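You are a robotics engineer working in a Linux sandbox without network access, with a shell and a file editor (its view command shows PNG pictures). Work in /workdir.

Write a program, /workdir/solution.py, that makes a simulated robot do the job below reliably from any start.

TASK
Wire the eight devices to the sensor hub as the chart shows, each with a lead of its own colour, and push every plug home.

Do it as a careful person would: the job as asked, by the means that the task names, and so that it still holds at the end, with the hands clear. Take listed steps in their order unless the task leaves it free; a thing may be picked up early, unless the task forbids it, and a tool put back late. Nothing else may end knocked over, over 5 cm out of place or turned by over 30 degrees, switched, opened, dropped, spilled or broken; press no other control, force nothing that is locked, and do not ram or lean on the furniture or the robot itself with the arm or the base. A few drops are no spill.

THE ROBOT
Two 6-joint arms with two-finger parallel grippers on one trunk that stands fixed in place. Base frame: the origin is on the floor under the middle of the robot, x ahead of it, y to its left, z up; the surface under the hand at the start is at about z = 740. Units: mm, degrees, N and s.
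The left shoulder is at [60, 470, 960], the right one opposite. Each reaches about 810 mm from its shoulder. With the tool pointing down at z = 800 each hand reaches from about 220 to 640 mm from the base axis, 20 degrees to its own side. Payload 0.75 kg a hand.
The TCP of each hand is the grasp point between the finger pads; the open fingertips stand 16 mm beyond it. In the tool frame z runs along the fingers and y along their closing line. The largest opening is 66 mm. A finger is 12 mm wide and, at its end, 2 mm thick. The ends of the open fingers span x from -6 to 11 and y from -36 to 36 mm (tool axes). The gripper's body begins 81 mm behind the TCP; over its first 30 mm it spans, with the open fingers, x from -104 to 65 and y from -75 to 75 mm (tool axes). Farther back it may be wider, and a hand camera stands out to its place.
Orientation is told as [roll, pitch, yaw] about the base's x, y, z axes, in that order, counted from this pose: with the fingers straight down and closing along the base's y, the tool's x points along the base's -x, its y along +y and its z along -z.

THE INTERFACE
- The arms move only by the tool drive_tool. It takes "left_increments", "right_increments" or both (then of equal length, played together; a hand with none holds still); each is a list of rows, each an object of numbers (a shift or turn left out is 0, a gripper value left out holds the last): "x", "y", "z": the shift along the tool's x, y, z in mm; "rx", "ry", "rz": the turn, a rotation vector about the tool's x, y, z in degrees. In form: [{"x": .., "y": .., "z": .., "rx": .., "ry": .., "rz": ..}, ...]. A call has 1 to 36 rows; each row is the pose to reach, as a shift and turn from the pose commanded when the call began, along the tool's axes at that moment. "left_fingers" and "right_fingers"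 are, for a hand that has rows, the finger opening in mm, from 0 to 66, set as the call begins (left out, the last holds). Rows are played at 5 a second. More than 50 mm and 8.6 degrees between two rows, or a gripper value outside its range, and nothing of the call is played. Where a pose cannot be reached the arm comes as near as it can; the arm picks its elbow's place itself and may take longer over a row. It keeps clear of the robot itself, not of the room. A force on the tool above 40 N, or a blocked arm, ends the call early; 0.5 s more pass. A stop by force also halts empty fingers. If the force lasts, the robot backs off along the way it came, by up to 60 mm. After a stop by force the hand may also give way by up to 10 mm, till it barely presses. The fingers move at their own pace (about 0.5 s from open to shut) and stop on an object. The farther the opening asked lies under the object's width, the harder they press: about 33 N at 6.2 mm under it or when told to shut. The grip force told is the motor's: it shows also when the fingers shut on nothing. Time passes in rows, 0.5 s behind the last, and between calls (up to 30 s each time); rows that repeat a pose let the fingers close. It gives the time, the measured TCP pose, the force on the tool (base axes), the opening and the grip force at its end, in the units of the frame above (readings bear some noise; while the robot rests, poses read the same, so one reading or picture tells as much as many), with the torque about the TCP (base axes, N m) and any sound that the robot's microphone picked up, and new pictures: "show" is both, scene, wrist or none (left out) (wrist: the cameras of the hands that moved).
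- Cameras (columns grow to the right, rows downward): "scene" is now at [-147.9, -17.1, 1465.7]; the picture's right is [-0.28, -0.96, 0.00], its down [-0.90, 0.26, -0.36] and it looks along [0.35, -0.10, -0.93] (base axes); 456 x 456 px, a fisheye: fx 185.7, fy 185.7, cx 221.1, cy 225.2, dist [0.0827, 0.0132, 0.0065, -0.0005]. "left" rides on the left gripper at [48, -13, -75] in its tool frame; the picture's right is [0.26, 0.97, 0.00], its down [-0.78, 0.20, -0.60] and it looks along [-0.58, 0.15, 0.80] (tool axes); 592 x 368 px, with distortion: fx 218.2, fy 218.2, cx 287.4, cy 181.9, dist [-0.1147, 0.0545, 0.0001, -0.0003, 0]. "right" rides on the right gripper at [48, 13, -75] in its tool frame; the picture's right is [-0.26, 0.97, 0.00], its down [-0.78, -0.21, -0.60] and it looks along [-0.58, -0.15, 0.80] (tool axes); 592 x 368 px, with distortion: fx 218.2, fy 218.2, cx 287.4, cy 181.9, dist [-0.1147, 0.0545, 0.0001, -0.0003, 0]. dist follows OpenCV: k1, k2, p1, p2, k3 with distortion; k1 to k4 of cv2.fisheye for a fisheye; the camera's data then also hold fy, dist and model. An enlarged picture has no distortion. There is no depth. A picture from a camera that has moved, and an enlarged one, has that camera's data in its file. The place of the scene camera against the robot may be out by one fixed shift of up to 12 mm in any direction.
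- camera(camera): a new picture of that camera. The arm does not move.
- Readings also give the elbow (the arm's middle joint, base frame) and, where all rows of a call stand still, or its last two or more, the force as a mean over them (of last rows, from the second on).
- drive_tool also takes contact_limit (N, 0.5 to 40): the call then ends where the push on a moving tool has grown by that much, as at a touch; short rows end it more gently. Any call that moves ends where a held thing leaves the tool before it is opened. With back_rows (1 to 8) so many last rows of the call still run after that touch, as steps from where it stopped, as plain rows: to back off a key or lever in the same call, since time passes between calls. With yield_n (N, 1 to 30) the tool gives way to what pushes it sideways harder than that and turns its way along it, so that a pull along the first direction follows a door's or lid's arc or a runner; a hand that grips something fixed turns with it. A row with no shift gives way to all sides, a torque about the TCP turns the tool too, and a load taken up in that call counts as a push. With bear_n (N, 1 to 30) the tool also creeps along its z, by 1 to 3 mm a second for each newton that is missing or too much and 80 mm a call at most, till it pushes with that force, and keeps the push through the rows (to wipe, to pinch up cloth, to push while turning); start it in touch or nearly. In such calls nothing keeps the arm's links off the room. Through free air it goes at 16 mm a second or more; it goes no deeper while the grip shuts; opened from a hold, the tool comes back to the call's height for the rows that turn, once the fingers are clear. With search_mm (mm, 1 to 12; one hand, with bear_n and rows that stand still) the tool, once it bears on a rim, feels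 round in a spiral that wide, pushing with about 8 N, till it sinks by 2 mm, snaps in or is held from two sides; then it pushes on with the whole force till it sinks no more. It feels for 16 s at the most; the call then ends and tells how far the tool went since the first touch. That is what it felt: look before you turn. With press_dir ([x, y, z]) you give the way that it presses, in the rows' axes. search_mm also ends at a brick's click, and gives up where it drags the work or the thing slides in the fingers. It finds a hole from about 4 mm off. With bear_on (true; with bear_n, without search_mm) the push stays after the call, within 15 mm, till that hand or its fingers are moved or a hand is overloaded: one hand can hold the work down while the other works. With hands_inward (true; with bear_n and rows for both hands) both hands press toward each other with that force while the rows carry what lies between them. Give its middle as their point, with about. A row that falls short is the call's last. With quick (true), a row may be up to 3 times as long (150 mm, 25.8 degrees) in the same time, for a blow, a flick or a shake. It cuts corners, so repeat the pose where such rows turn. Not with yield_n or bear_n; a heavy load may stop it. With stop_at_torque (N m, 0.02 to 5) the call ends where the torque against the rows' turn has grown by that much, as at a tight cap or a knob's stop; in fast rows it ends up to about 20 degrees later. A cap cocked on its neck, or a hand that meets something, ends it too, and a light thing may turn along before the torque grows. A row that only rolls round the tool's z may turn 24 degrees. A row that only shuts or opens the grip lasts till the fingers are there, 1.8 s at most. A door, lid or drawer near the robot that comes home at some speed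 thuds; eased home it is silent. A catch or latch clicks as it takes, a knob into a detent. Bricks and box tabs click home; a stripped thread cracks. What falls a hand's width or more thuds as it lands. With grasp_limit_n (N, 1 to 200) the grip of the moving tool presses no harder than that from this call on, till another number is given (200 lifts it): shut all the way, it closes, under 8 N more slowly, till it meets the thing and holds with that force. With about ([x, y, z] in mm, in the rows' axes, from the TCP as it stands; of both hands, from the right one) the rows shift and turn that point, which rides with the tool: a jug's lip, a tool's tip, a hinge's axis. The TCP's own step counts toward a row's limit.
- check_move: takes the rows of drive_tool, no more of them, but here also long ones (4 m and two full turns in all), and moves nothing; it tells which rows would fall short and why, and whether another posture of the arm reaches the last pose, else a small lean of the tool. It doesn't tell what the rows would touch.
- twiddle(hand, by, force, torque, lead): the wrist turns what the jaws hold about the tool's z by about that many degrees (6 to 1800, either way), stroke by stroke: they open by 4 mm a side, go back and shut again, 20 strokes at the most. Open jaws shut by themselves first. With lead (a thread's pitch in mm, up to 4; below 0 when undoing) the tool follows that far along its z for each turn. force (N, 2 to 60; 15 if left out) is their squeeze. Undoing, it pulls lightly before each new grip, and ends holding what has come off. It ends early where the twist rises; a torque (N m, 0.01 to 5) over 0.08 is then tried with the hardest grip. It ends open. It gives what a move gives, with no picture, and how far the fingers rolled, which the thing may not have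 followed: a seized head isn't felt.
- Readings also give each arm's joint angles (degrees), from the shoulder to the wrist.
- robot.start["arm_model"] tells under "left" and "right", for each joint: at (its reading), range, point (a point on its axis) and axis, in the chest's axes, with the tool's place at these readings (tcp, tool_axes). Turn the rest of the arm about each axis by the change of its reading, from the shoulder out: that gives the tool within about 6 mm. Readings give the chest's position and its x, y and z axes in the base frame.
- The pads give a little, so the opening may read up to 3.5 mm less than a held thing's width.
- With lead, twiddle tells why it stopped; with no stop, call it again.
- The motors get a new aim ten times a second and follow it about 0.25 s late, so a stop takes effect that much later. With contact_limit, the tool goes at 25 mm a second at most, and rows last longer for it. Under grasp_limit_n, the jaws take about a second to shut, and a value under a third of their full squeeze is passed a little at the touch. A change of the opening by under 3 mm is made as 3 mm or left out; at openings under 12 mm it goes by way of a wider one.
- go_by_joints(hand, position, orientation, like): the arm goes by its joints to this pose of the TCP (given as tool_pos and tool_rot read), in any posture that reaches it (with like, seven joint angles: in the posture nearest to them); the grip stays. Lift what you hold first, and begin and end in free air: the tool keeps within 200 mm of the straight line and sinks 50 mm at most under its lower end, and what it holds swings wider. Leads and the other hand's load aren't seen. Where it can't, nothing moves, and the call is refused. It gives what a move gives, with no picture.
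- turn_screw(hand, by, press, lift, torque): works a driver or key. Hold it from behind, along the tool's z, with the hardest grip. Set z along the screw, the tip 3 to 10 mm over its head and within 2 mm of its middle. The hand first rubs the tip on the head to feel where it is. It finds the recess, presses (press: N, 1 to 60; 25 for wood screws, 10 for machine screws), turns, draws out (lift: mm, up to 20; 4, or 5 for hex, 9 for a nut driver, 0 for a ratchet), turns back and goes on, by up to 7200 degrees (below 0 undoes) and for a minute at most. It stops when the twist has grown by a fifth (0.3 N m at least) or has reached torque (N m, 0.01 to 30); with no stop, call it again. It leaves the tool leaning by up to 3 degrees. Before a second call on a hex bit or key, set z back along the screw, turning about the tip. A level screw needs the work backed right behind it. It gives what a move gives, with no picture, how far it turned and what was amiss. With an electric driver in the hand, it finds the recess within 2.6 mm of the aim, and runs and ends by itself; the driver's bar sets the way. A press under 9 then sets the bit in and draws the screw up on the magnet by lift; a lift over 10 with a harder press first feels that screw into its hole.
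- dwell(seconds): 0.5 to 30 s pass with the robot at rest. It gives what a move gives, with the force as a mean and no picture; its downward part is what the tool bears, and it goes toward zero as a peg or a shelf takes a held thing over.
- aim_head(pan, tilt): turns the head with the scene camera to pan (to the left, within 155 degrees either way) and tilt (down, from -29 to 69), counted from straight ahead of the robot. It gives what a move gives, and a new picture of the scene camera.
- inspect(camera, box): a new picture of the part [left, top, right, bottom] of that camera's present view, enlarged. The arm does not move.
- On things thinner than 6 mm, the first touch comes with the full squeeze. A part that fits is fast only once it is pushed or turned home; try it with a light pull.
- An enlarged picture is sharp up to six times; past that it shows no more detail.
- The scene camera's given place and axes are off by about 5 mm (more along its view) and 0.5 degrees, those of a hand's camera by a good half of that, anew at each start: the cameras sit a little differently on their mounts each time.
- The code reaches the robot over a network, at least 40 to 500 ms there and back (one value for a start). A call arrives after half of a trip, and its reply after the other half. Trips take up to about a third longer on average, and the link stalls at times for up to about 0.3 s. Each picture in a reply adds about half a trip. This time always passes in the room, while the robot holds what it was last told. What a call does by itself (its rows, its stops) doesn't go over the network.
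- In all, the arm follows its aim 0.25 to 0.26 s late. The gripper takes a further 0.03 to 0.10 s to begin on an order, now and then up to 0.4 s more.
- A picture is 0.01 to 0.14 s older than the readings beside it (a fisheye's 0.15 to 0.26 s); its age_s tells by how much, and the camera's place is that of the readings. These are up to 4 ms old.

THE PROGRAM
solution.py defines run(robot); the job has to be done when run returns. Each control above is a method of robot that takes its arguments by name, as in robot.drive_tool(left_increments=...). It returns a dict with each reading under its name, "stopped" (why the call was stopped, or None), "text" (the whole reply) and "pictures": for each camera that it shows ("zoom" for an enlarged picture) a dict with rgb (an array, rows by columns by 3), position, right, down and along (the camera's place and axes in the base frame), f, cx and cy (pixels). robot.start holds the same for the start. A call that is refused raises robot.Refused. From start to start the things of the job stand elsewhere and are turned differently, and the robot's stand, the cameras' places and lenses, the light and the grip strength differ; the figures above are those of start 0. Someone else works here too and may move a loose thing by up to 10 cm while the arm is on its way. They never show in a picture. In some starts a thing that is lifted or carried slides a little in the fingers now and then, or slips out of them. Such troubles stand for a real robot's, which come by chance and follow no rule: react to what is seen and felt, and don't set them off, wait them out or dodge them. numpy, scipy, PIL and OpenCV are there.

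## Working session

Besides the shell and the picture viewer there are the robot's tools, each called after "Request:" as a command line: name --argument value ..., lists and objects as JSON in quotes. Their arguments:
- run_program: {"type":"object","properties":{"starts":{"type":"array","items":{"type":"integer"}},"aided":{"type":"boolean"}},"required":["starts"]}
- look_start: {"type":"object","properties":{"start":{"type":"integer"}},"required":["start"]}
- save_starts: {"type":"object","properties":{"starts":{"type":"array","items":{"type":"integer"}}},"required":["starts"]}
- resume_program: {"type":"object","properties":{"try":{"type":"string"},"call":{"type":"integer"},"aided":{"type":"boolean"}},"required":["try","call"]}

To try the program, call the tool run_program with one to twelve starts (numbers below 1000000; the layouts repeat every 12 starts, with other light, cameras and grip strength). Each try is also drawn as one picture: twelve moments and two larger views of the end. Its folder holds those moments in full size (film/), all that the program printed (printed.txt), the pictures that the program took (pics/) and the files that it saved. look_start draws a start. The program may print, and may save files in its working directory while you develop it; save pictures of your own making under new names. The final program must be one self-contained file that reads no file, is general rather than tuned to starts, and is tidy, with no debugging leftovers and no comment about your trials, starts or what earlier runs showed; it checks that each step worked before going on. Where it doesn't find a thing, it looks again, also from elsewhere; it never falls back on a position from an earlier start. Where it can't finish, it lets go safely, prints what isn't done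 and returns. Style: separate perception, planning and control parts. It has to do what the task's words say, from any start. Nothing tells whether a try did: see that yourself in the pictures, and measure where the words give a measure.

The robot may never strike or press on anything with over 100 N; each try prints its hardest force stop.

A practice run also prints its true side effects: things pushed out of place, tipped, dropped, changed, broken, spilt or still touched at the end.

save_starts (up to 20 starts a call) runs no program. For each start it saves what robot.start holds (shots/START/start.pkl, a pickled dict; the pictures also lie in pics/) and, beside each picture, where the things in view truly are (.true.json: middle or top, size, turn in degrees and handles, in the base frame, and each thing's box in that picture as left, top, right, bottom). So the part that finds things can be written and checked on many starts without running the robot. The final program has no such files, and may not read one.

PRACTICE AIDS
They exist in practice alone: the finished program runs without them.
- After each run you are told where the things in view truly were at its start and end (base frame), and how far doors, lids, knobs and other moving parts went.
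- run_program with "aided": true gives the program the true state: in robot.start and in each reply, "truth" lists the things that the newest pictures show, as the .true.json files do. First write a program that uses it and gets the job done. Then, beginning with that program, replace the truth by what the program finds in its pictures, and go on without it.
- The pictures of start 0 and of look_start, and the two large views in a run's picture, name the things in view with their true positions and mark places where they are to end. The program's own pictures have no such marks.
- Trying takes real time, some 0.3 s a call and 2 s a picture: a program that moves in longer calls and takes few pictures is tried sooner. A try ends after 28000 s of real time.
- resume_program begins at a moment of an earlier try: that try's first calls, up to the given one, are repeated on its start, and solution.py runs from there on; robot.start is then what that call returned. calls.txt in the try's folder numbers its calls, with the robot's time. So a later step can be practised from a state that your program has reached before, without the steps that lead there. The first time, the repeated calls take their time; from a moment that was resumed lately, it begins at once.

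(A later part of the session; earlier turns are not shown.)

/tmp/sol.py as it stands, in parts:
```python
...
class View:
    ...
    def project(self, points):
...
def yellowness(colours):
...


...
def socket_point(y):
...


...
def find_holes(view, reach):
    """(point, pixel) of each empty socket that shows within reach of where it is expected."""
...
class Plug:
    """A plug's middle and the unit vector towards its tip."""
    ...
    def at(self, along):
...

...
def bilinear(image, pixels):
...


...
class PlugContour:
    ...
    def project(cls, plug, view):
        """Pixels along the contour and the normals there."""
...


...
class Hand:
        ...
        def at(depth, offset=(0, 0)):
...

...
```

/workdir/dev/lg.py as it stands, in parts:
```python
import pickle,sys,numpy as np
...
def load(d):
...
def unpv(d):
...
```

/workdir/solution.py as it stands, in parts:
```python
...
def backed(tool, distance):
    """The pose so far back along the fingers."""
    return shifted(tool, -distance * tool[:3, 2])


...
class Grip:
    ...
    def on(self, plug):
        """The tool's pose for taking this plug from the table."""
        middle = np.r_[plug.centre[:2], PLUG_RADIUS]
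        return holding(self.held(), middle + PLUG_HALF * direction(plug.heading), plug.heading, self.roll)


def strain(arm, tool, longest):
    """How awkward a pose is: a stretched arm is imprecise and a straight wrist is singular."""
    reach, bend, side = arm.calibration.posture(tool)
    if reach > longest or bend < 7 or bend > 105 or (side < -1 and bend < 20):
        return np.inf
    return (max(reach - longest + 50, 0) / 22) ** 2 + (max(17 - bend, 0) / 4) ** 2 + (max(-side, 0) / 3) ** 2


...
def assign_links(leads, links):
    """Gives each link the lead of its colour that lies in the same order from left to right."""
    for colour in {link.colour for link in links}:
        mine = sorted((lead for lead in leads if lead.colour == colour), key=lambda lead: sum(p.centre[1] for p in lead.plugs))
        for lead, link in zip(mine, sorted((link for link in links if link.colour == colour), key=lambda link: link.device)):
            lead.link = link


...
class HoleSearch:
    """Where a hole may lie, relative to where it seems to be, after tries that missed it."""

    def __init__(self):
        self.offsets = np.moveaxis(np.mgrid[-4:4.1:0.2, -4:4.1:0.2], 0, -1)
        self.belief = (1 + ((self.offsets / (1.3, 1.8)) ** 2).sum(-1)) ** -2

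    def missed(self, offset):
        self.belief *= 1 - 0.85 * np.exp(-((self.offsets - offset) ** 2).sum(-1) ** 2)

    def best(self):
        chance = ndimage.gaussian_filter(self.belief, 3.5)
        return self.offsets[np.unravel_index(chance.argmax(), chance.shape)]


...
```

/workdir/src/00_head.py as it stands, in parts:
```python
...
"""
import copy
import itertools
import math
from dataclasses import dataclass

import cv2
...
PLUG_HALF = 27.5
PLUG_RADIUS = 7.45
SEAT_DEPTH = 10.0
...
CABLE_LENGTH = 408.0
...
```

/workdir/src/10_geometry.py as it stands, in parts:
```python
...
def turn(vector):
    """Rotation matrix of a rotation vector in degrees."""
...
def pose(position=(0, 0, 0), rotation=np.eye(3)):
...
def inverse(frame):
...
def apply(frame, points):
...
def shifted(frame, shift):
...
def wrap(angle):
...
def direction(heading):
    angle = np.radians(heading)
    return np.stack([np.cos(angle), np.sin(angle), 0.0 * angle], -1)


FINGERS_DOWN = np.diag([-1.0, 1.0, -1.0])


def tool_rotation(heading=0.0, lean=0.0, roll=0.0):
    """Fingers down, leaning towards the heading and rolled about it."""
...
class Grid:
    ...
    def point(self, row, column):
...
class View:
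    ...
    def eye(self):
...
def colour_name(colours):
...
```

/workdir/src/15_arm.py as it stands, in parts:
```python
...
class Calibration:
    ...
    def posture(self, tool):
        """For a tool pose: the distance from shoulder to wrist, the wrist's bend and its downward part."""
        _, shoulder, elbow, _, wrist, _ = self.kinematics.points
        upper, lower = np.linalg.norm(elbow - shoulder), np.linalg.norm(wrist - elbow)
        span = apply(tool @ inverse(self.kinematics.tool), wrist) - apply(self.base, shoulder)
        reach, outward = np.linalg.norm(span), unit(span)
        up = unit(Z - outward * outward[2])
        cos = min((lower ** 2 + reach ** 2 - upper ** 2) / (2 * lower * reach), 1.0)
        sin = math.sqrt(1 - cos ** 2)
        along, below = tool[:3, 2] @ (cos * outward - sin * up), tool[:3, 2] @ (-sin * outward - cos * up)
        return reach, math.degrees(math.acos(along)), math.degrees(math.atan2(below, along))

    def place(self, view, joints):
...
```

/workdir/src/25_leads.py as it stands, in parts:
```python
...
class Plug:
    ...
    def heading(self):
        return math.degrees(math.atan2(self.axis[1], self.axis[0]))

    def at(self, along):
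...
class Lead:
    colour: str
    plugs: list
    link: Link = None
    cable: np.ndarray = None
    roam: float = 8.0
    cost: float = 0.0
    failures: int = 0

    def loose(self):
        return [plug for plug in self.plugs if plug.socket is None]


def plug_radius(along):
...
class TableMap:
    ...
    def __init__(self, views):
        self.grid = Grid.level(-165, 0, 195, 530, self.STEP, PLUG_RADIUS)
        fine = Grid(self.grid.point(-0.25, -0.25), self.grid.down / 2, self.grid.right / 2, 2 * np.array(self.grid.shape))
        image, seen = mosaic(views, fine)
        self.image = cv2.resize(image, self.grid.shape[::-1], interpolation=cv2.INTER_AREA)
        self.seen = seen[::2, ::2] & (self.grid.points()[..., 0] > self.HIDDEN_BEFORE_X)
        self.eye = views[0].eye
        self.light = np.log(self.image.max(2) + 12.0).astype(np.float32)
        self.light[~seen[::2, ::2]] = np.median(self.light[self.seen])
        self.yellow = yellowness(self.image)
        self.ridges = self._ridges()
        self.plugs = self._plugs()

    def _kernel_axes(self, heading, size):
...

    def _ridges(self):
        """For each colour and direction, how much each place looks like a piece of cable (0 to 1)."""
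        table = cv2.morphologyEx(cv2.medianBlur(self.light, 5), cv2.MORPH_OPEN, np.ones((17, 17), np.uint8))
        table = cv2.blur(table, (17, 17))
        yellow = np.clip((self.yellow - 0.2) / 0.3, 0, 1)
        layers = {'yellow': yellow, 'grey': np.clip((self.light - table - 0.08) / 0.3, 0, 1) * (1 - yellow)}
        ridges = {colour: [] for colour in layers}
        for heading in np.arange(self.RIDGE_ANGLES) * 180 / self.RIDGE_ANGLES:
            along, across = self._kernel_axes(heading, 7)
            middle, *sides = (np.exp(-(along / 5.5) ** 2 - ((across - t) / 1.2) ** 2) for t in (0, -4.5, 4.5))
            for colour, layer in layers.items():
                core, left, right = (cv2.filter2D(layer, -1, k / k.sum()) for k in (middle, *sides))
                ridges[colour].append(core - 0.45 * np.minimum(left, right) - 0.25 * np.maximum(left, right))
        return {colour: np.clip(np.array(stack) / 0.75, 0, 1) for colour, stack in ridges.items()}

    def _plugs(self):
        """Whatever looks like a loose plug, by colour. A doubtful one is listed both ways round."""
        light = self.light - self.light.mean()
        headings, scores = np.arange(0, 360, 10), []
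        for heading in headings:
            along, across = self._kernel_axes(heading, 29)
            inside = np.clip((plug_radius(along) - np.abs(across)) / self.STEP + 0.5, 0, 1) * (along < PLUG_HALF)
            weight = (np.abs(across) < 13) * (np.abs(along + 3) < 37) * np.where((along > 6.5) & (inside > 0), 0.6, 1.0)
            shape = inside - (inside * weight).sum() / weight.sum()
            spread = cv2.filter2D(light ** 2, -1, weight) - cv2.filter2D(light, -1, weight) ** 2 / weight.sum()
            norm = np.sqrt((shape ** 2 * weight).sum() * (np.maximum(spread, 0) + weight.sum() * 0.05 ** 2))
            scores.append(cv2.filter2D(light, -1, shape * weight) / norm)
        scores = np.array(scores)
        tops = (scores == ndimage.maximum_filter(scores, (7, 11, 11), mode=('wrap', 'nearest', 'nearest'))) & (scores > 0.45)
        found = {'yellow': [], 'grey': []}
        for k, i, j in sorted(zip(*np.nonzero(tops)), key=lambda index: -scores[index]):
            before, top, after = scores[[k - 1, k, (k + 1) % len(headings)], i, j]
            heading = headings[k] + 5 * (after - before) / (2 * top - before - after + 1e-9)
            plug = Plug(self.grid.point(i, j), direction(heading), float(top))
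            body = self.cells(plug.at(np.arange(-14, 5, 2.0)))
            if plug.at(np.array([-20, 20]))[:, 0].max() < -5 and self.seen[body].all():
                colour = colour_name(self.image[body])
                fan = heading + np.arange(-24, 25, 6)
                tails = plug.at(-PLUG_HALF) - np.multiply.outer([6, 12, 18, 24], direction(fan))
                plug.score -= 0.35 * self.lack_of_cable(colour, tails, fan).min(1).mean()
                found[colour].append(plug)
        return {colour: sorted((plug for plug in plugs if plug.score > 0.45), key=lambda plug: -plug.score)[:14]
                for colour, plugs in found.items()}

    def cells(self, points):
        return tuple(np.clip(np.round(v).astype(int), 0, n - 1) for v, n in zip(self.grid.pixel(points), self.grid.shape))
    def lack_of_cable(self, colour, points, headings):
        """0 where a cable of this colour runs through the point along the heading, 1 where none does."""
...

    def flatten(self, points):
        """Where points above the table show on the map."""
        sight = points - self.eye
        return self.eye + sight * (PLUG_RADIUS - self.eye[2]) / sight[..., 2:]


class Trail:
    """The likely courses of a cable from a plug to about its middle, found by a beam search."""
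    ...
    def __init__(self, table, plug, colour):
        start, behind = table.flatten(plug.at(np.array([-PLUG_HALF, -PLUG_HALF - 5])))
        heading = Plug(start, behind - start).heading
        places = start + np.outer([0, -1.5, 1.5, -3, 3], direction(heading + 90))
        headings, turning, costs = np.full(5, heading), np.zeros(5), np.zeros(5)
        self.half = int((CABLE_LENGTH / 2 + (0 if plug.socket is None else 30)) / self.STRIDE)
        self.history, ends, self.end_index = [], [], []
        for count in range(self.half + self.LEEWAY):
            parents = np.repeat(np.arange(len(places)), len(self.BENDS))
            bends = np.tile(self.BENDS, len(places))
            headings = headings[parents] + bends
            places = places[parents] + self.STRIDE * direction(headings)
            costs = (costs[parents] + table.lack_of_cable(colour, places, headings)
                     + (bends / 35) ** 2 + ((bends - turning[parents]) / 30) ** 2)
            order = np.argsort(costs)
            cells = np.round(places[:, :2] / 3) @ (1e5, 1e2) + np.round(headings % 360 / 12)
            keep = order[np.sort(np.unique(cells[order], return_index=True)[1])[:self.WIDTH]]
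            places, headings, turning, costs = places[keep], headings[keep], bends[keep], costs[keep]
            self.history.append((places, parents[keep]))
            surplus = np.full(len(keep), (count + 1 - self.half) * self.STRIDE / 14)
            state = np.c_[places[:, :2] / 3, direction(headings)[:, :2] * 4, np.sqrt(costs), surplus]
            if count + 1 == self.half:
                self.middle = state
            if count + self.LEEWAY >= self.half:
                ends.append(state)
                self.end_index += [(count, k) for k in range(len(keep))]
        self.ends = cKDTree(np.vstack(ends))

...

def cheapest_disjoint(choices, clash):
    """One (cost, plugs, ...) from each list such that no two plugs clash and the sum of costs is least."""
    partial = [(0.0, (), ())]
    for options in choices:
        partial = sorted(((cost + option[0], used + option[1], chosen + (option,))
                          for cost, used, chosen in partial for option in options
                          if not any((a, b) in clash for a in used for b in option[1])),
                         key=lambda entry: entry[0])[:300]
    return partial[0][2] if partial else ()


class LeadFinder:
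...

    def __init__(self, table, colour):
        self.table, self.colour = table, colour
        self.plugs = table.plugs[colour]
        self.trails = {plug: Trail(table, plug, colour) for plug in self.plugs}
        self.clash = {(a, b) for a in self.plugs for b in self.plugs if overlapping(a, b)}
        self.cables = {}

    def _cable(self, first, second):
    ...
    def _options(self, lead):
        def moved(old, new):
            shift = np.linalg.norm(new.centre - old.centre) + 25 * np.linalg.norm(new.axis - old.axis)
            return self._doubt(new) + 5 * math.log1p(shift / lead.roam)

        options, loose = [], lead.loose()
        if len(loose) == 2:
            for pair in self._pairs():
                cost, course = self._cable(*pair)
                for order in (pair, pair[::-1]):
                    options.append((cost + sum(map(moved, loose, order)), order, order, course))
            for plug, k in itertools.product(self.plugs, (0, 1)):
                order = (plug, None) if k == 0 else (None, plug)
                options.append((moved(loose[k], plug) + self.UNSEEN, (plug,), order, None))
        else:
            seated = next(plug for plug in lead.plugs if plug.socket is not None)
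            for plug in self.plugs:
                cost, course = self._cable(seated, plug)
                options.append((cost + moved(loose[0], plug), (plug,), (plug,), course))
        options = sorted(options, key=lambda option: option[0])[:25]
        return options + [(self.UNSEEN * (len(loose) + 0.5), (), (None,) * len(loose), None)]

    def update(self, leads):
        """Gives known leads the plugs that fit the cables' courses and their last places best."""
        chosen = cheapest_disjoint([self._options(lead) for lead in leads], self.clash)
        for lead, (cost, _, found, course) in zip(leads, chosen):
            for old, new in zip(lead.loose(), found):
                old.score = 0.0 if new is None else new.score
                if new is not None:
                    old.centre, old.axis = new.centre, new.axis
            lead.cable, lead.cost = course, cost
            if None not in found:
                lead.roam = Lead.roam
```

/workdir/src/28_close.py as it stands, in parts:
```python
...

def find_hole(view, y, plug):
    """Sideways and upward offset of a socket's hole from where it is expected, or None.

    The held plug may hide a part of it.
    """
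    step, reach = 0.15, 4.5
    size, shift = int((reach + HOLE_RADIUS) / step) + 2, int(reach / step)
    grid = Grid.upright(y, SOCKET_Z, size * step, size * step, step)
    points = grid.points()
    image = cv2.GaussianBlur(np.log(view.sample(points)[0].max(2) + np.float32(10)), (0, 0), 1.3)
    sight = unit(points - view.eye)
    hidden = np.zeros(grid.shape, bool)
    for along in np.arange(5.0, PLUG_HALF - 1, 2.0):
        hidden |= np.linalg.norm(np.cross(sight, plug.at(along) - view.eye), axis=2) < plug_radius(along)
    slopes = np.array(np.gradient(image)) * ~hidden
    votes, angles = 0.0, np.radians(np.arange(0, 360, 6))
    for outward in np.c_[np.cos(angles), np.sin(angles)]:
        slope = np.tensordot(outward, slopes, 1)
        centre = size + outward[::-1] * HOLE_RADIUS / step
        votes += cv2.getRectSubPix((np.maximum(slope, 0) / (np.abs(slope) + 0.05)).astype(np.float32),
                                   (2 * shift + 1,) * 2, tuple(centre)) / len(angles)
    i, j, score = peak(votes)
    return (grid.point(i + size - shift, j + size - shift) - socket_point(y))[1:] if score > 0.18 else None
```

```bash
cd /workdir && cat > dev/c1.py <<'EOF'
exec(open('dev/lg.py').read())
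rows=[]
for s in range(18,26):
    for e in load(f'runs/017_start{s}'):
        if e['tag']!='fit' or e['reach']!=7: continue
        v=unpv(e['view']); p=Plug(*e['result'])
        side=np.cross(Z,p.axis); al=np.arange(-13.,6)
        def lum(o,dz): return np.median(bilinear(v.rgb,v.project(p.at(al)+o*side+dz*Z)).max(1).astype(float))
        body=lum(0,4); fl=min(lum(-13,0),lum(13,0)); fm=max(lum(-13,0),lum(13,0))
        # truth distance
        d=np.nan
        if e.get('truth'):
            T=[t for t in e['truth'] if 'plug' in t['name']]
            if T: d=min(np.linalg.norm(np.array(t.get('centre',t.get('top')))-0) for t in T)
        rows.append((s,e['n'],p.score,body/fl,body/fm,np.median(yellowness(bilinear(v.rgb,v.project(p.at(al)+4*Z))))))
R=np.array(rows); R=R[np.argsort(R[:,2])]
print(R[:32]); print(np.percentile(R[R[:,2]>0.68][:,2:],[0,5,50],axis=0))
EOF
python dev/c1.py
```

```text
[[ 22.   655.     0.31   1.     0.92  -0.02]
 [ 22.   646.     0.32   0.93   0.77  -0.02]
 [ 22.   664.     0.32   0.9    0.53  -0.02]
 [ 22.   637.     0.33   1.08   1.04  -0.02]
 [ 24.   512.     0.52   1.05   0.6    0.03]
 [ 22.   141.     0.54   4.24   3.66   0.84]
 [ 24.   521.     0.54   1.08   0.93   0.01]
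 [ 24.   473.     0.55   1.06   0.93   0.  ]
 [ 23.   440.     0.56   0.96   0.87   0.03]
 [ 24.   464.     0.59   1.07   0.94   0.03]
 [ 22.   543.     0.59   2.02   1.6    0.01]
 [ 24.   503.     0.6    1.05   1.     0.01]
 [ 18.   266.     0.63   0.94   0.13   0.  ]
 [ 20.    72.     0.64   2.35   2.02  -0.08]
 [ 18.   119.     0.65   1.06   0.43   0.04]
 [ 25.   546.     0.66   3.27   3.05   0.72]
 [ 18.   244.     0.67   3.56   3.4    0.76]
 [ 25.   510.     0.67   3.29   2.98   0.73]
 [ 25.   519.     0.68   3.25   3.05   0.73]
 [ 25.   528.     0.68   3.32   2.91   0.73]
 [ 18.   288.     0.69   2.46   2.26  -0.04]
 [ 25.   537.     0.69   3.32   2.97   0.73]
 [ 25.   501.     0.69   3.29   2.97   0.73]
 [ 25.   555.     0.71   3.36   2.92   0.74]
 [ 22.   327.     0.71   3.31   3.25   0.73]
 [ 22.   171.     0.71   3.88   3.27   0.79]
 [ 18.   128.     0.71   1.88   1.21   0.8 ]
 [ 22.   306.     0.71   3.39   3.27   0.78]
 [ 24.   238.     0.71   3.5    2.29  -0.01]
 [ 22.   439.     0.72   3.46   3.09   0.77]
 [ 25.   184.     0.72   3.06   2.49   0.79]
 [ 23.   421.     0.72   1.21   1.03   0.07]]
[[ 0.68  1.21  0.45 -0.1 ]
 [ 0.71  1.98  1.43 -0.08]
 [ 0.77  2.56  2.24  0.06]]
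```

```bash
cd /workdir && cp -r src dev/src_v1 && python - <<'EOF'
import re
def sub(path, old, new):
    s=open(path).read(); assert s.count(old)==1,(path,old,s.count(old)); open(path,'w').write(s.replace(old,new))
sub('src/00_head.py','import copy\n','import contextlib\nimport copy\n')
sub('src/00_head.py','from dataclasses import dataclass\n','from dataclasses import dataclass, replace\n')
sub('src/10_geometry.py','''    return np.stack([np.cos(angle), np.sin(angle), 0.0 * angle], -1)
''','''    return np.stack([np.cos(angle), np.sin(angle), 0.0 * angle], -1)


def heading_of(vectors):
    return np.degrees(np.arctan2(vectors[..., 1], vectors[..., 0]))
''')
sub('src/15_arm.py','''        """For a tool pose: the distance from shoulder to wrist, the wrist's bend and its downward part."""''',
'''        """For a tool pose: the reach from shoulder to wrist, the wrist's bend, its downward part and its twist."""''')
sub('src/15_arm.py','''        return reach, math.degrees(math.acos(along)), math.degrees(math.atan2(below, along))
''','''        twist = heading_of(np.cross(tool[:3, 1], Z)) - heading_of(span)
        return reach, math.degrees(math.acos(along)), math.degrees(math.atan2(below, along)), twist
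''')
p='src/25_leads.py'
sub(p,'''        return math.degrees(math.atan2(self.axis[1], self.axis[0]))
''','''        return float(heading_of(self.axis))

    @property
    def frame(self):
        """Its place and heading as a pose on the table."""
        return pose(self.centre * (1, 1, 0), turn(self.heading * Z))
''')
sub(p,'''    colour: str
    plugs: list
    link: Link = None
    cable: np.ndarray = None
    roam: float = 8.0
    cost: float = 0.0
    failures: int = 0

    def loose(self):
        return [plug for plug in self.plugs if plug.socket is None]
''','''    """Two plugs, the cable's course between them if known, and how far they may have moved since they were seen."""
    colour: str
    plugs: list
    link: Link = None
    cable: np.ndarray = None
    roam: float = 8.0
    failures: int = 0
    shifts: int = 0

    def loose(self):
        return [plug for plug in self.plugs if plug.socket is None]

    def seated(self):
        return [plug for plug in self.plugs if plug.socket is not None]

    def course(self, plug):
        """The cable's course from this plug on, as far as it is known."""
        if self.cable is None:
            return plug.at(-PLUG_HALF - Trail.STRIDE * np.arange(1, 8))
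        first, last = np.linalg.norm(self.cable[[0, -1]] - plug.at(-PLUG_HALF), axis=1)
        return self.cable if first < last else self.cable[::-1]
''')
sub(p,'''        self.yellow = yellowness(self.image)
        self.ridges = self._ridges()
        self.plugs = self._plugs()
''','''        layers = self._layers()
        self.things = self._things(layers)
        self.ridges = self._ridges(layers)
        self.plugs = self._plugs()
        self.empty_sockets = {point[1] for view in views for point, _ in find_holes(view, 2)}
''')
sub(p,'''    def _ridges(self):
        """For each colour and direction, how much each place looks like a piece of cable (0 to 1)."""
        table = cv2.morphologyEx(cv2.medianBlur(self.light, 5), cv2.MORPH_OPEN, np.ones((17, 17), np.uint8))
        table = cv2.blur(table, (17, 17))
        yellow = np.clip((self.yellow - 0.2) / 0.3, 0, 1)
        layers = {'yellow': yellow, 'grey': np.clip((self.light - table - 0.08) / 0.3, 0, 1) * (1 - yellow)}
        ridges''','''    def _layers(self):
        """For each colour, how much each place stands out from the table in it (0 to 1)."""
        table = cv2.morphologyEx(cv2.medianBlur(self.light, 5), cv2.MORPH_OPEN, np.ones((17, 17), np.uint8))
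        table = cv2.blur(table, (17, 17))
        yellow = np.clip((yellowness(self.image) - 0.2) / 0.3, 0, 1)
        return {'yellow': yellow, 'grey': np.clip((self.light - table - 0.08) / 0.3, 0, 1) * (1 - yellow)}

    def _things(self, layers):
        """The points of the map, short of the rail, at which something other than the table shows."""
        points = self.grid.points()
        labels, _ = ndimage.label((sum(layers.values()) > 0.7) & self.seen & (points[..., 0] < -14), np.ones((3, 3)))
        return points[(labels > 0) & (np.bincount(labels.ravel())[labels] > 8)]

    def _ridges(self, layers):
        """For each colour and direction, how much each place looks like a piece of cable (0 to 1)."""
        ridges''')
sub(p,'''        found = {'yellow': [], 'grey': []}
''','''        found = {colour: [] for colour in self.ridges}
''')
sub(p,'''                colour = colour_name(self.image[body])
                fan = heading + np.arange(-24, 25, 6)
                tails = plug.at(-PLUG_HALF) - np.multiply.outer([6, 12, 18, 24], direction(fan))
                plug.score -= 0.35 * self.lack_of_cable(colour, tails, fan).min(1).mean()
                found[colour].append(plug)
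''','''                fan = heading + np.arange(-24, 25, 6)
                tails = plug.at(-PLUG_HALF) - np.multiply.outer([6, 12, 18, 24], direction(fan))
                names = [colour_name(colour) for colour in self.image[body]]
                for colour in found:
                    if names.count(colour) >= 3:
                        doubt = 0.35 * self.lack_of_cable(colour, tails, fan).min(1).mean() + 0.1 * (names.count(colour) < 5)
                        found[colour].append(replace(plug, score=plug.score - doubt))
''')
sub(p,'''    def flatten(self, points):
        """Where points above the table show on the map."""
        sight = points - self.eye
        return self.eye + sight * (PLUG_RADIUS - self.eye[2]) / sight[..., 2:]
''','''    def at_height(self, points, z=PLUG_RADIUS):
        """Slides points along their lines of sight to a height; by default to where they show on the map."""
        sight = points - self.eye
        return self.eye + sight * ((z - self.eye[2]) / sight[..., 2])[..., None]
''')
sub(p,"table.flatten(","table.at_height(")
sub(p,"        heading = Plug(start, behind - start).heading\n","        heading = heading_of(behind - start)\n")
sub(p,'''    def __init__(self, table, colour):
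        self.table, self.colour = table, colour
        self.plugs = table.plugs[colour]
''','''    def __init__(self, table, colour, phantoms=()):
        """Phantoms are places at which a close look found no plug."""
        self.table, self.colour = table, colour
        self.plugs = [replace(plug, score=plug.score - 0.08 * count_near(phantoms, plug.centre)) for plug in table.plugs[colour]]
        self.plugs = [plug for plug in self.plugs if plug.score > 0.45]
''')
sub(p,'''def cheapest_disjoint(''','''def count_near(points, point):
    return sum(np.linalg.norm((other - point)[:2]) < 8 for other in points)


def cheapest_disjoint(''')
sub(p,'''            seated = next(plug for plug in lead.plugs if plug.socket is not None)
            for plug in self.plugs:
                cost, course = self._cable(seated, plug)
''','''            for plug in self.plugs:
                cost, course = self._cable(lead.seated()[0], plug)
''')
sub(p,"for lead, (cost, _, found, course) in zip(leads, chosen):","for lead, (_, _, found, course) in zip(leads, chosen):")
sub(p,"lead.cable, lead.cost = course, cost","lead.cable = course")
s=open(p).read()
s+='''
class Clutter:
    """Where cables and other plugs are around a plug that is to be taken.

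    What the loose plugs and their cables do not account for hangs from the sockets, at a
    height that one picture does not tell; so it counts at each height that it may have.
    """

    def __init__(self, table, leads, target):
        def covered(plug, course):
            along = np.arange(-PLUG_HALF, PLUG_HALF, 1.5)
            gaps, nearest = cKDTree(plug.at(along)).query(table.things)
            return (gaps < plug_radius(along)[nearest] + 4) | (cKDTree(course).query(table.things)[0] < 5.5)

        own, lying = np.zeros((2, len(table.things)), bool)
        for lead in leads:
            for plug in (plug for plug in lead.loose() if plug.score):
                lying |= covered(plug, lead.course(plug)[:56])
                if plug is target:
                    own = covered(plug, lead.course(plug)[:40])
        hanging = table.things[~lying]
        lowest, highest = np.interp(hanging[:, 0], (-150, -30), (3, 34)), np.interp(hanging[:, 0], (-260, -90), (16, 46))
        hanging = np.vstack([table.at_height(hanging, z) for z in np.linspace(lowest, highest, 3)])
        self.points = np.vstack([hanging, table.things[lying & ~own]])
        self.weights = np.where(np.arange(len(self.points)) < len(hanging), 1.0, 0.5)
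        self.plan = cKDTree(self.points[:, :2])
        self.seated = [plug for lead in leads for plug in lead.seated()]

    def around(self, point, reach):
        """The points within reach of a place, and how bad it is to catch each."""
        near = self.plan.query_ball_point(point[:2], reach)
        return self.points[near], self.weights[near]

    def clearance(self, points):
        return self.plan.query(points[..., :2])[0]


'''
open(p,'w').write(s)
sub('src/28_close.py','''def find_hole(view, y, plug):''','''def looks_like(view, plug, colour):
    """Whether a lying plug's body has this colour and is brighter than the table beside it."""
    body, *sides = (bilinear(view.rgb, view.project(plug.at(np.arange(-24.0, 4)) + offset))
                    for offset in (2 * Z, 13 * direction(plug.heading + 90), 13 * direction(plug.heading - 90)))
    names = [colour_name(sample) for sample in body]
    return names.count(colour) > len(names) / 3 and np.median(body.max(1)) > 1.15 * min(np.median(s.max(1)) for s in sides)


def find_hole(view, y, plug):''')
EOF
tail -c 300 src/25_leads.py | cat -A | tail -5
cat > src/30_plan.py <<'EOF'
# ======================================================================================
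# Planning
# ======================================================================================

OPENING = 22.0
HAND_POINTS = np.array([(across * (6.5 + 0.33 * t), side * (OPENING / 2 + out * (2 + 0.3 * t)), 16 - t)
                        for t in range(0, 71, 5) for across in (-1, -0.5, 0, 0.5, 1) for side in (-1, 1) for out in (0, 1)]
                       + [(x, side * 21, z) for x, z in ((-97, -90), (65, -70)) for side in (-1, 1)])


def backed(tool, distance):
    """The pose so far back along the fingers."""
    return shifted(tool, -distance * tool[:3, 2])


def holding(held, tip, roll):
    """The tool's pose at which a held plug, given in the tool frame, points into the rack with its tip at this point."""
    rotation = tool_rotation(0, math.degrees(math.atan2(held.axis[2], -held.axis[0])), roll)
    return pose(tip - rotation @ held.at(PLUG_HALF), rotation)


@dataclass
class Grip:
    """Which arm takes a plug, at which spot of the plug's frame, and how its fingers lean and roll."""
    arm: object
    spot: np.ndarray
    lean: float
    roll: float
    socket_roll: float = 0.0
    hazard: float = 0.0
    cost: float = 0.0

    @property
    def overhang(self):
        """How far the plug's middle is from the fingers."""
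        return np.linalg.norm(self.spot[:2, 3])

    def held(self):
        """Where a plug that is taken by its middle will sit in the tool frame."""
        lean = math.radians(self.lean)
        rotation = tool_rotation(0, self.lean)
        height = 16 * math.cos(lean) + 10 * math.sin(lean) + 0.24 * abs(self.roll) - PLUG_RADIUS
        return Plug(np.array([height * math.tan(lean) + 1.5, 0, -height]) @ rotation, X @ rotation)

    def on(self, plug):
        """The tool's pose for taking this plug from the table."""
        return plug.frame @ self.spot @ holding(self.held(), (PLUG_HALF, 0, PLUG_RADIUS), self.roll)


@dataclass
class Step:
    """A plug is to be seated in a socket, or else to be laid at a better place."""
    lead: Lead
    plug: Plug
    grip: Grip
    socket: float = None
    place: Plug = None


def strain(arm, tool, longest):
    """How awkward a pose is: a stretched arm is imprecise and a straight wrist is singular."""
    reach, bend, side, twist = arm.calibration.posture(tool)
    if reach > longest or bend < 7 or bend > 105 or (side < -1 and bend < 20) or abs(twist) > 160:
        return np.inf
    return (max(reach - longest + 50, 0) / 22) ** 2 + (max(17 - bend, 0) / 4) ** 2 + (max(-side, 0) / 3) ** 2


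def hazard(tool, clutter):
    """How likely open fingers at this pose are to catch a cable or to hit a plug or the rack."""
    hand = apply(tool, HAND_POINTS)
    if (((hand[:, 0] > -6) & (hand[:, 2] < 100)) | ((hand[:, 0] > 8) & (hand[:, 2] < 160))).any():
        return np.inf
    along = np.linspace(-PLUG_HALF, PLUG_HALF - 1, 19)
    gap = min([(np.linalg.norm(hand[:, None] - plug.at(along), axis=2) - plug_radius(along)).min()
               for plug in clutter.seated if np.linalg.norm(plug.centre - tool[:3, 3]) < 90], default=2)
    points, weights = clutter.around(tool[:3, 3], 50)
    x, y, z = apply(inverse(tool), points).T
    outside = np.maximum(np.abs(x) - 7 - 0.25 * (16 - z), np.abs(y) - OPENING / 2 - 3)
    caught = np.sort(np.clip(1 - outside / 5, 0, 1) * weights)[-4:].sum() / 4
    return np.inf if gap < -1 else 8 * caught + 3 * max(2 - gap, 0)


def assign_links(leads, links):
    """Gives each link the lead of its colour that lies in the same order from left to right."""
    for colour in {link.colour for link in links}:
        mine = sorted((lead for lead in leads if lead.colour == colour), key=lambda lead: sum(p.centre[1] for p in lead.plugs))
        for lead, link in zip(mine, sorted((link for link in links if link.colour == colour), key=lambda link: link.device)):
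            lead.link = link


def open_ends(lead):
    """(plug, socket) for each end of a lead that is still to be seated, such that the cable gets no loop."""
    taken = [plug.socket for plug in lead.seated()]
    sockets = sorted(y for y in (lead.link.device, lead.link.port) if y not in taken)
    plugs = sorted(lead.loose(), key=lambda plug: plug.centre[1])
    if len(plugs) == 2 and lead.cable is not None:
        headings = np.r_[180, heading_of(-plugs[0].axis), heading_of(np.diff(lead.course(plugs[0]), axis=0)), plugs[1].heading, 0]
        if wrap(np.diff(headings)).sum() > 0:
            plugs.reverse()
    return list(zip(plugs, sockets))


def lane(link, socket):
    """Where a plug waits for its socket: beside the place at which the cables of the inner devices hang."""
    return link.device + math.copysign(1, link.device) * (7 if socket == link.device else -30)


def under_link(plug, link):
    """Whether the cable of this link will hang over the plug."""
    return min(link.device, link.port) - 27 < plug.centre[1] < max(link.device, link.port) + 27


class Planner:
    """Chooses the next step.

    A wired cable hangs over the table, where fingers that reach for a plug would catch it.
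    So the inner devices are wired first, and the other leads are laid aside before that.
    """
    PATIENCE, MOST_FAILURES, MOST_SHIFTS = 4, 12, 8

    def __init__(self, arms, leads):
        self.arms, self.leads = arms, leads
        self.setbacks = []

    def queue(self):
        """The unfinished leads in the order in which they are to be wired."""
        def rank(lead):
            return lead.failures // self.PATIENCE, abs(lead.link.device), abs(lead.link.device - lead.link.port)

        return sorted((lead for lead in self.leads if lead.loose() and lead.failures < self.MOST_FAILURES), key=rank)

    def next_step(self, table):
        """What to do next for the first lead of the queue, or None if none of its plugs can be taken."""
        queue = self.queue()
        for count, lead in reversed(list(enumerate(queue))):
            for plug, socket in sorted(open_ends(lead), key=lambda end: end[1] != lead.link.device):
                if plug.score and lead.shifts < self.MOST_SHIFTS and any(under_link(plug, other.link) for other in queue[:count]):
                    step = self._shift(lead, plug, socket, Clutter(table, self.leads, plug))
                    if step:
                        return step
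        lead = queue[0]
        for plug, socket in sorted(open_ends(lead), key=lambda end: -abs(end[0].centre[1] - end[1])):
            step = plug.score and self._advance(lead, plug, socket, Clutter(table, self.leads, plug))
            if step:
                return step
        return None

    def _advance(self, lead, plug, socket, clutter):
        """Seats the plug, unless it is safer to fetch it out into the open first."""
        wiring, allowed = self._wiring(lead, plug, socket, clutter), 2.5 + 0.3 * lead.shifts
        if wiring and wiring.grip.hazard < allowed:
            return wiring
        shift = self._shift(lead, plug, socket, clutter)
        return wiring if wiring and (not shift or wiring.grip.hazard < shift.grip.hazard + allowed) else shift

    def _grips(self, plug, spot, leans, clutter):
        """The ways in which a plug can be taken at a spot."""
        for arm, lean, roll in itertools.product(self.arms, leans, (0, 8)):
            grip = Grip(arm, spot, lean, -arm.sign * roll)
            tool = grip.on(plug)
            grip.cost = strain(arm, tool, 586) + (roll / 6) ** 2
            if np.isfinite(grip.cost):
                grip.hazard = hazard(tool, clutter) + 2 * count_near(self.setbacks, (plug.frame @ spot)[:3, 3])
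                grip.cost += grip.hazard
            if np.isfinite(grip.cost):
                yield grip

    def _wiring(self, lead, plug, socket, clutter):
        """The best way for one arm both to take the plug and to seat it, or None."""
        options = []
        for grip in self._grips(plug, np.eye(4), (16, 19, 22, 25, 28, 32, 36), clutter):
            for roll in -grip.arm.sign * np.array([0, 8, 16, 23, 29, 35]):
                tool = holding(grip.held(), socket_point(socket) + SEAT_DEPTH * X, roll)
                cost = grip.cost + strain(grip.arm, tool, 570) + (roll / 25) ** 2 + ((grip.lean - 24) / 8) ** 2
                options.append(replace(grip, socket_roll=roll, cost=cost))
        best = min((grip for grip in options if np.isfinite(grip.cost)), key=lambda grip: grip.cost, default=None)
        return best and Step(lead, plug, best, socket=socket)

    def _shift(self, lead, plug, socket, clutter):
        """The best way to take a plug, if need be by its cable, and to lay it at a free place, or None."""
        course = lead.course(plug)
        spots = [pose(along * X) for along in (0, 11, -9, -22)]
        spots += [inverse(plug.frame) @ pose((*course[k, :2], -1.5), turn(heading_of(course[k - 2] - course[k + 2]) * Z))
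                  for k in (3, 6, 10, 15, 20) if k + 2 < len(course)]
        grips = [replace(grip, cost=grip.cost + math.sqrt(grip.overhang) / 3 + ((grip.lean - 12) / 16) ** 2)
                 for spot in spots for grip in self._grips(plug, spot, (0, 10, 18, 26, 34), clutter)]
        places = self._places(lead, plug, lane(lead.link, socket), clutter)
        options = [(grip.cost + cost + strain(grip.arm, grip.on(place), 586), Step(lead, plug, grip, place=place))
                   for arm in self.arms for grip in sorted((g for g in grips if g.arm is arm), key=lambda g: g.cost)[:4]
                   for cost, place in places]
        return min((option for option in options if np.isfinite(option[0])), key=lambda option: option[0], default=(0, None))[1]

    @staticmethod
    def _places(lead, plug, y, clutter):
        """(cost, place) for the freest places near a lane that suit the cable, the best of each strip of the table."""
        centres = np.moveaxis(np.mgrid[-270:-79:10, -448:449:4, PLUG_RADIUS:PLUG_RADIUS + 1], 0, -1).reshape(-1, 3)
        course = lead.course(plug)
        bight = course[45] if len(course) > 45 else plug.centre - 200 * X
        axes = direction(np.clip(heading_of(centres - bight), -35, 35))
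        gaps = clutter.clearance(centres + np.multiply.outer(np.arange(-40, 21, 10), axes)).min(0)
        slack = np.linalg.norm(plug.centre - bight) - np.linalg.norm(centres - bight, axis=1)
        costs = ((np.maximum(24 - gaps, 0) / 4) ** 2 + np.abs(centres[:, 1] - y) / 12 + ((centres[:, 0] + 125) / 55) ** 2
                 + np.maximum(slack, 0) / 40 + 3 * (np.linalg.norm(centres - plug.centre, axis=1) < 15))
        for anchor in lead.seated():
            span = np.linalg.norm(centres - PLUG_HALF * axes - anchor.at(-PLUG_HALF), axis=1)
            costs[span > CABLE_LENGTH - 70] = np.inf
        order = np.argsort(costs)
        best = order[np.unique(centres[order, 1] // 64, return_index=True)[1]]
        return [(costs[k], Plug(centres[k], axes[k])) for k in best]


class HoleSearch:
    """Where a hole may lie, relative to where it seems to be, after tries that missed it."""

    def __init__(self):
        self.offsets = np.moveaxis(np.mgrid[-4:4.1:0.2, -4:4.1:0.2], 0, -1)
        self.belief = (1 + ((self.offsets / (1.3, 1.8)) ** 2).sum(-1)) ** -2

    def missed(self, offset):
        self.belief *= 1 - 0.85 * np.exp(-((self.offsets - offset) ** 2).sum(-1) ** 2)

    def best(self):
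        chance = ndimage.gaussian_filter(self.belief, 3.5)
        return self.offsets[np.unravel_index(chance.argmax(), chance.shape)]


EOF
```

```text
$
    def clearance(self, points):$
        return self.plan.query(points[..., :2])[0]$
$
$
```

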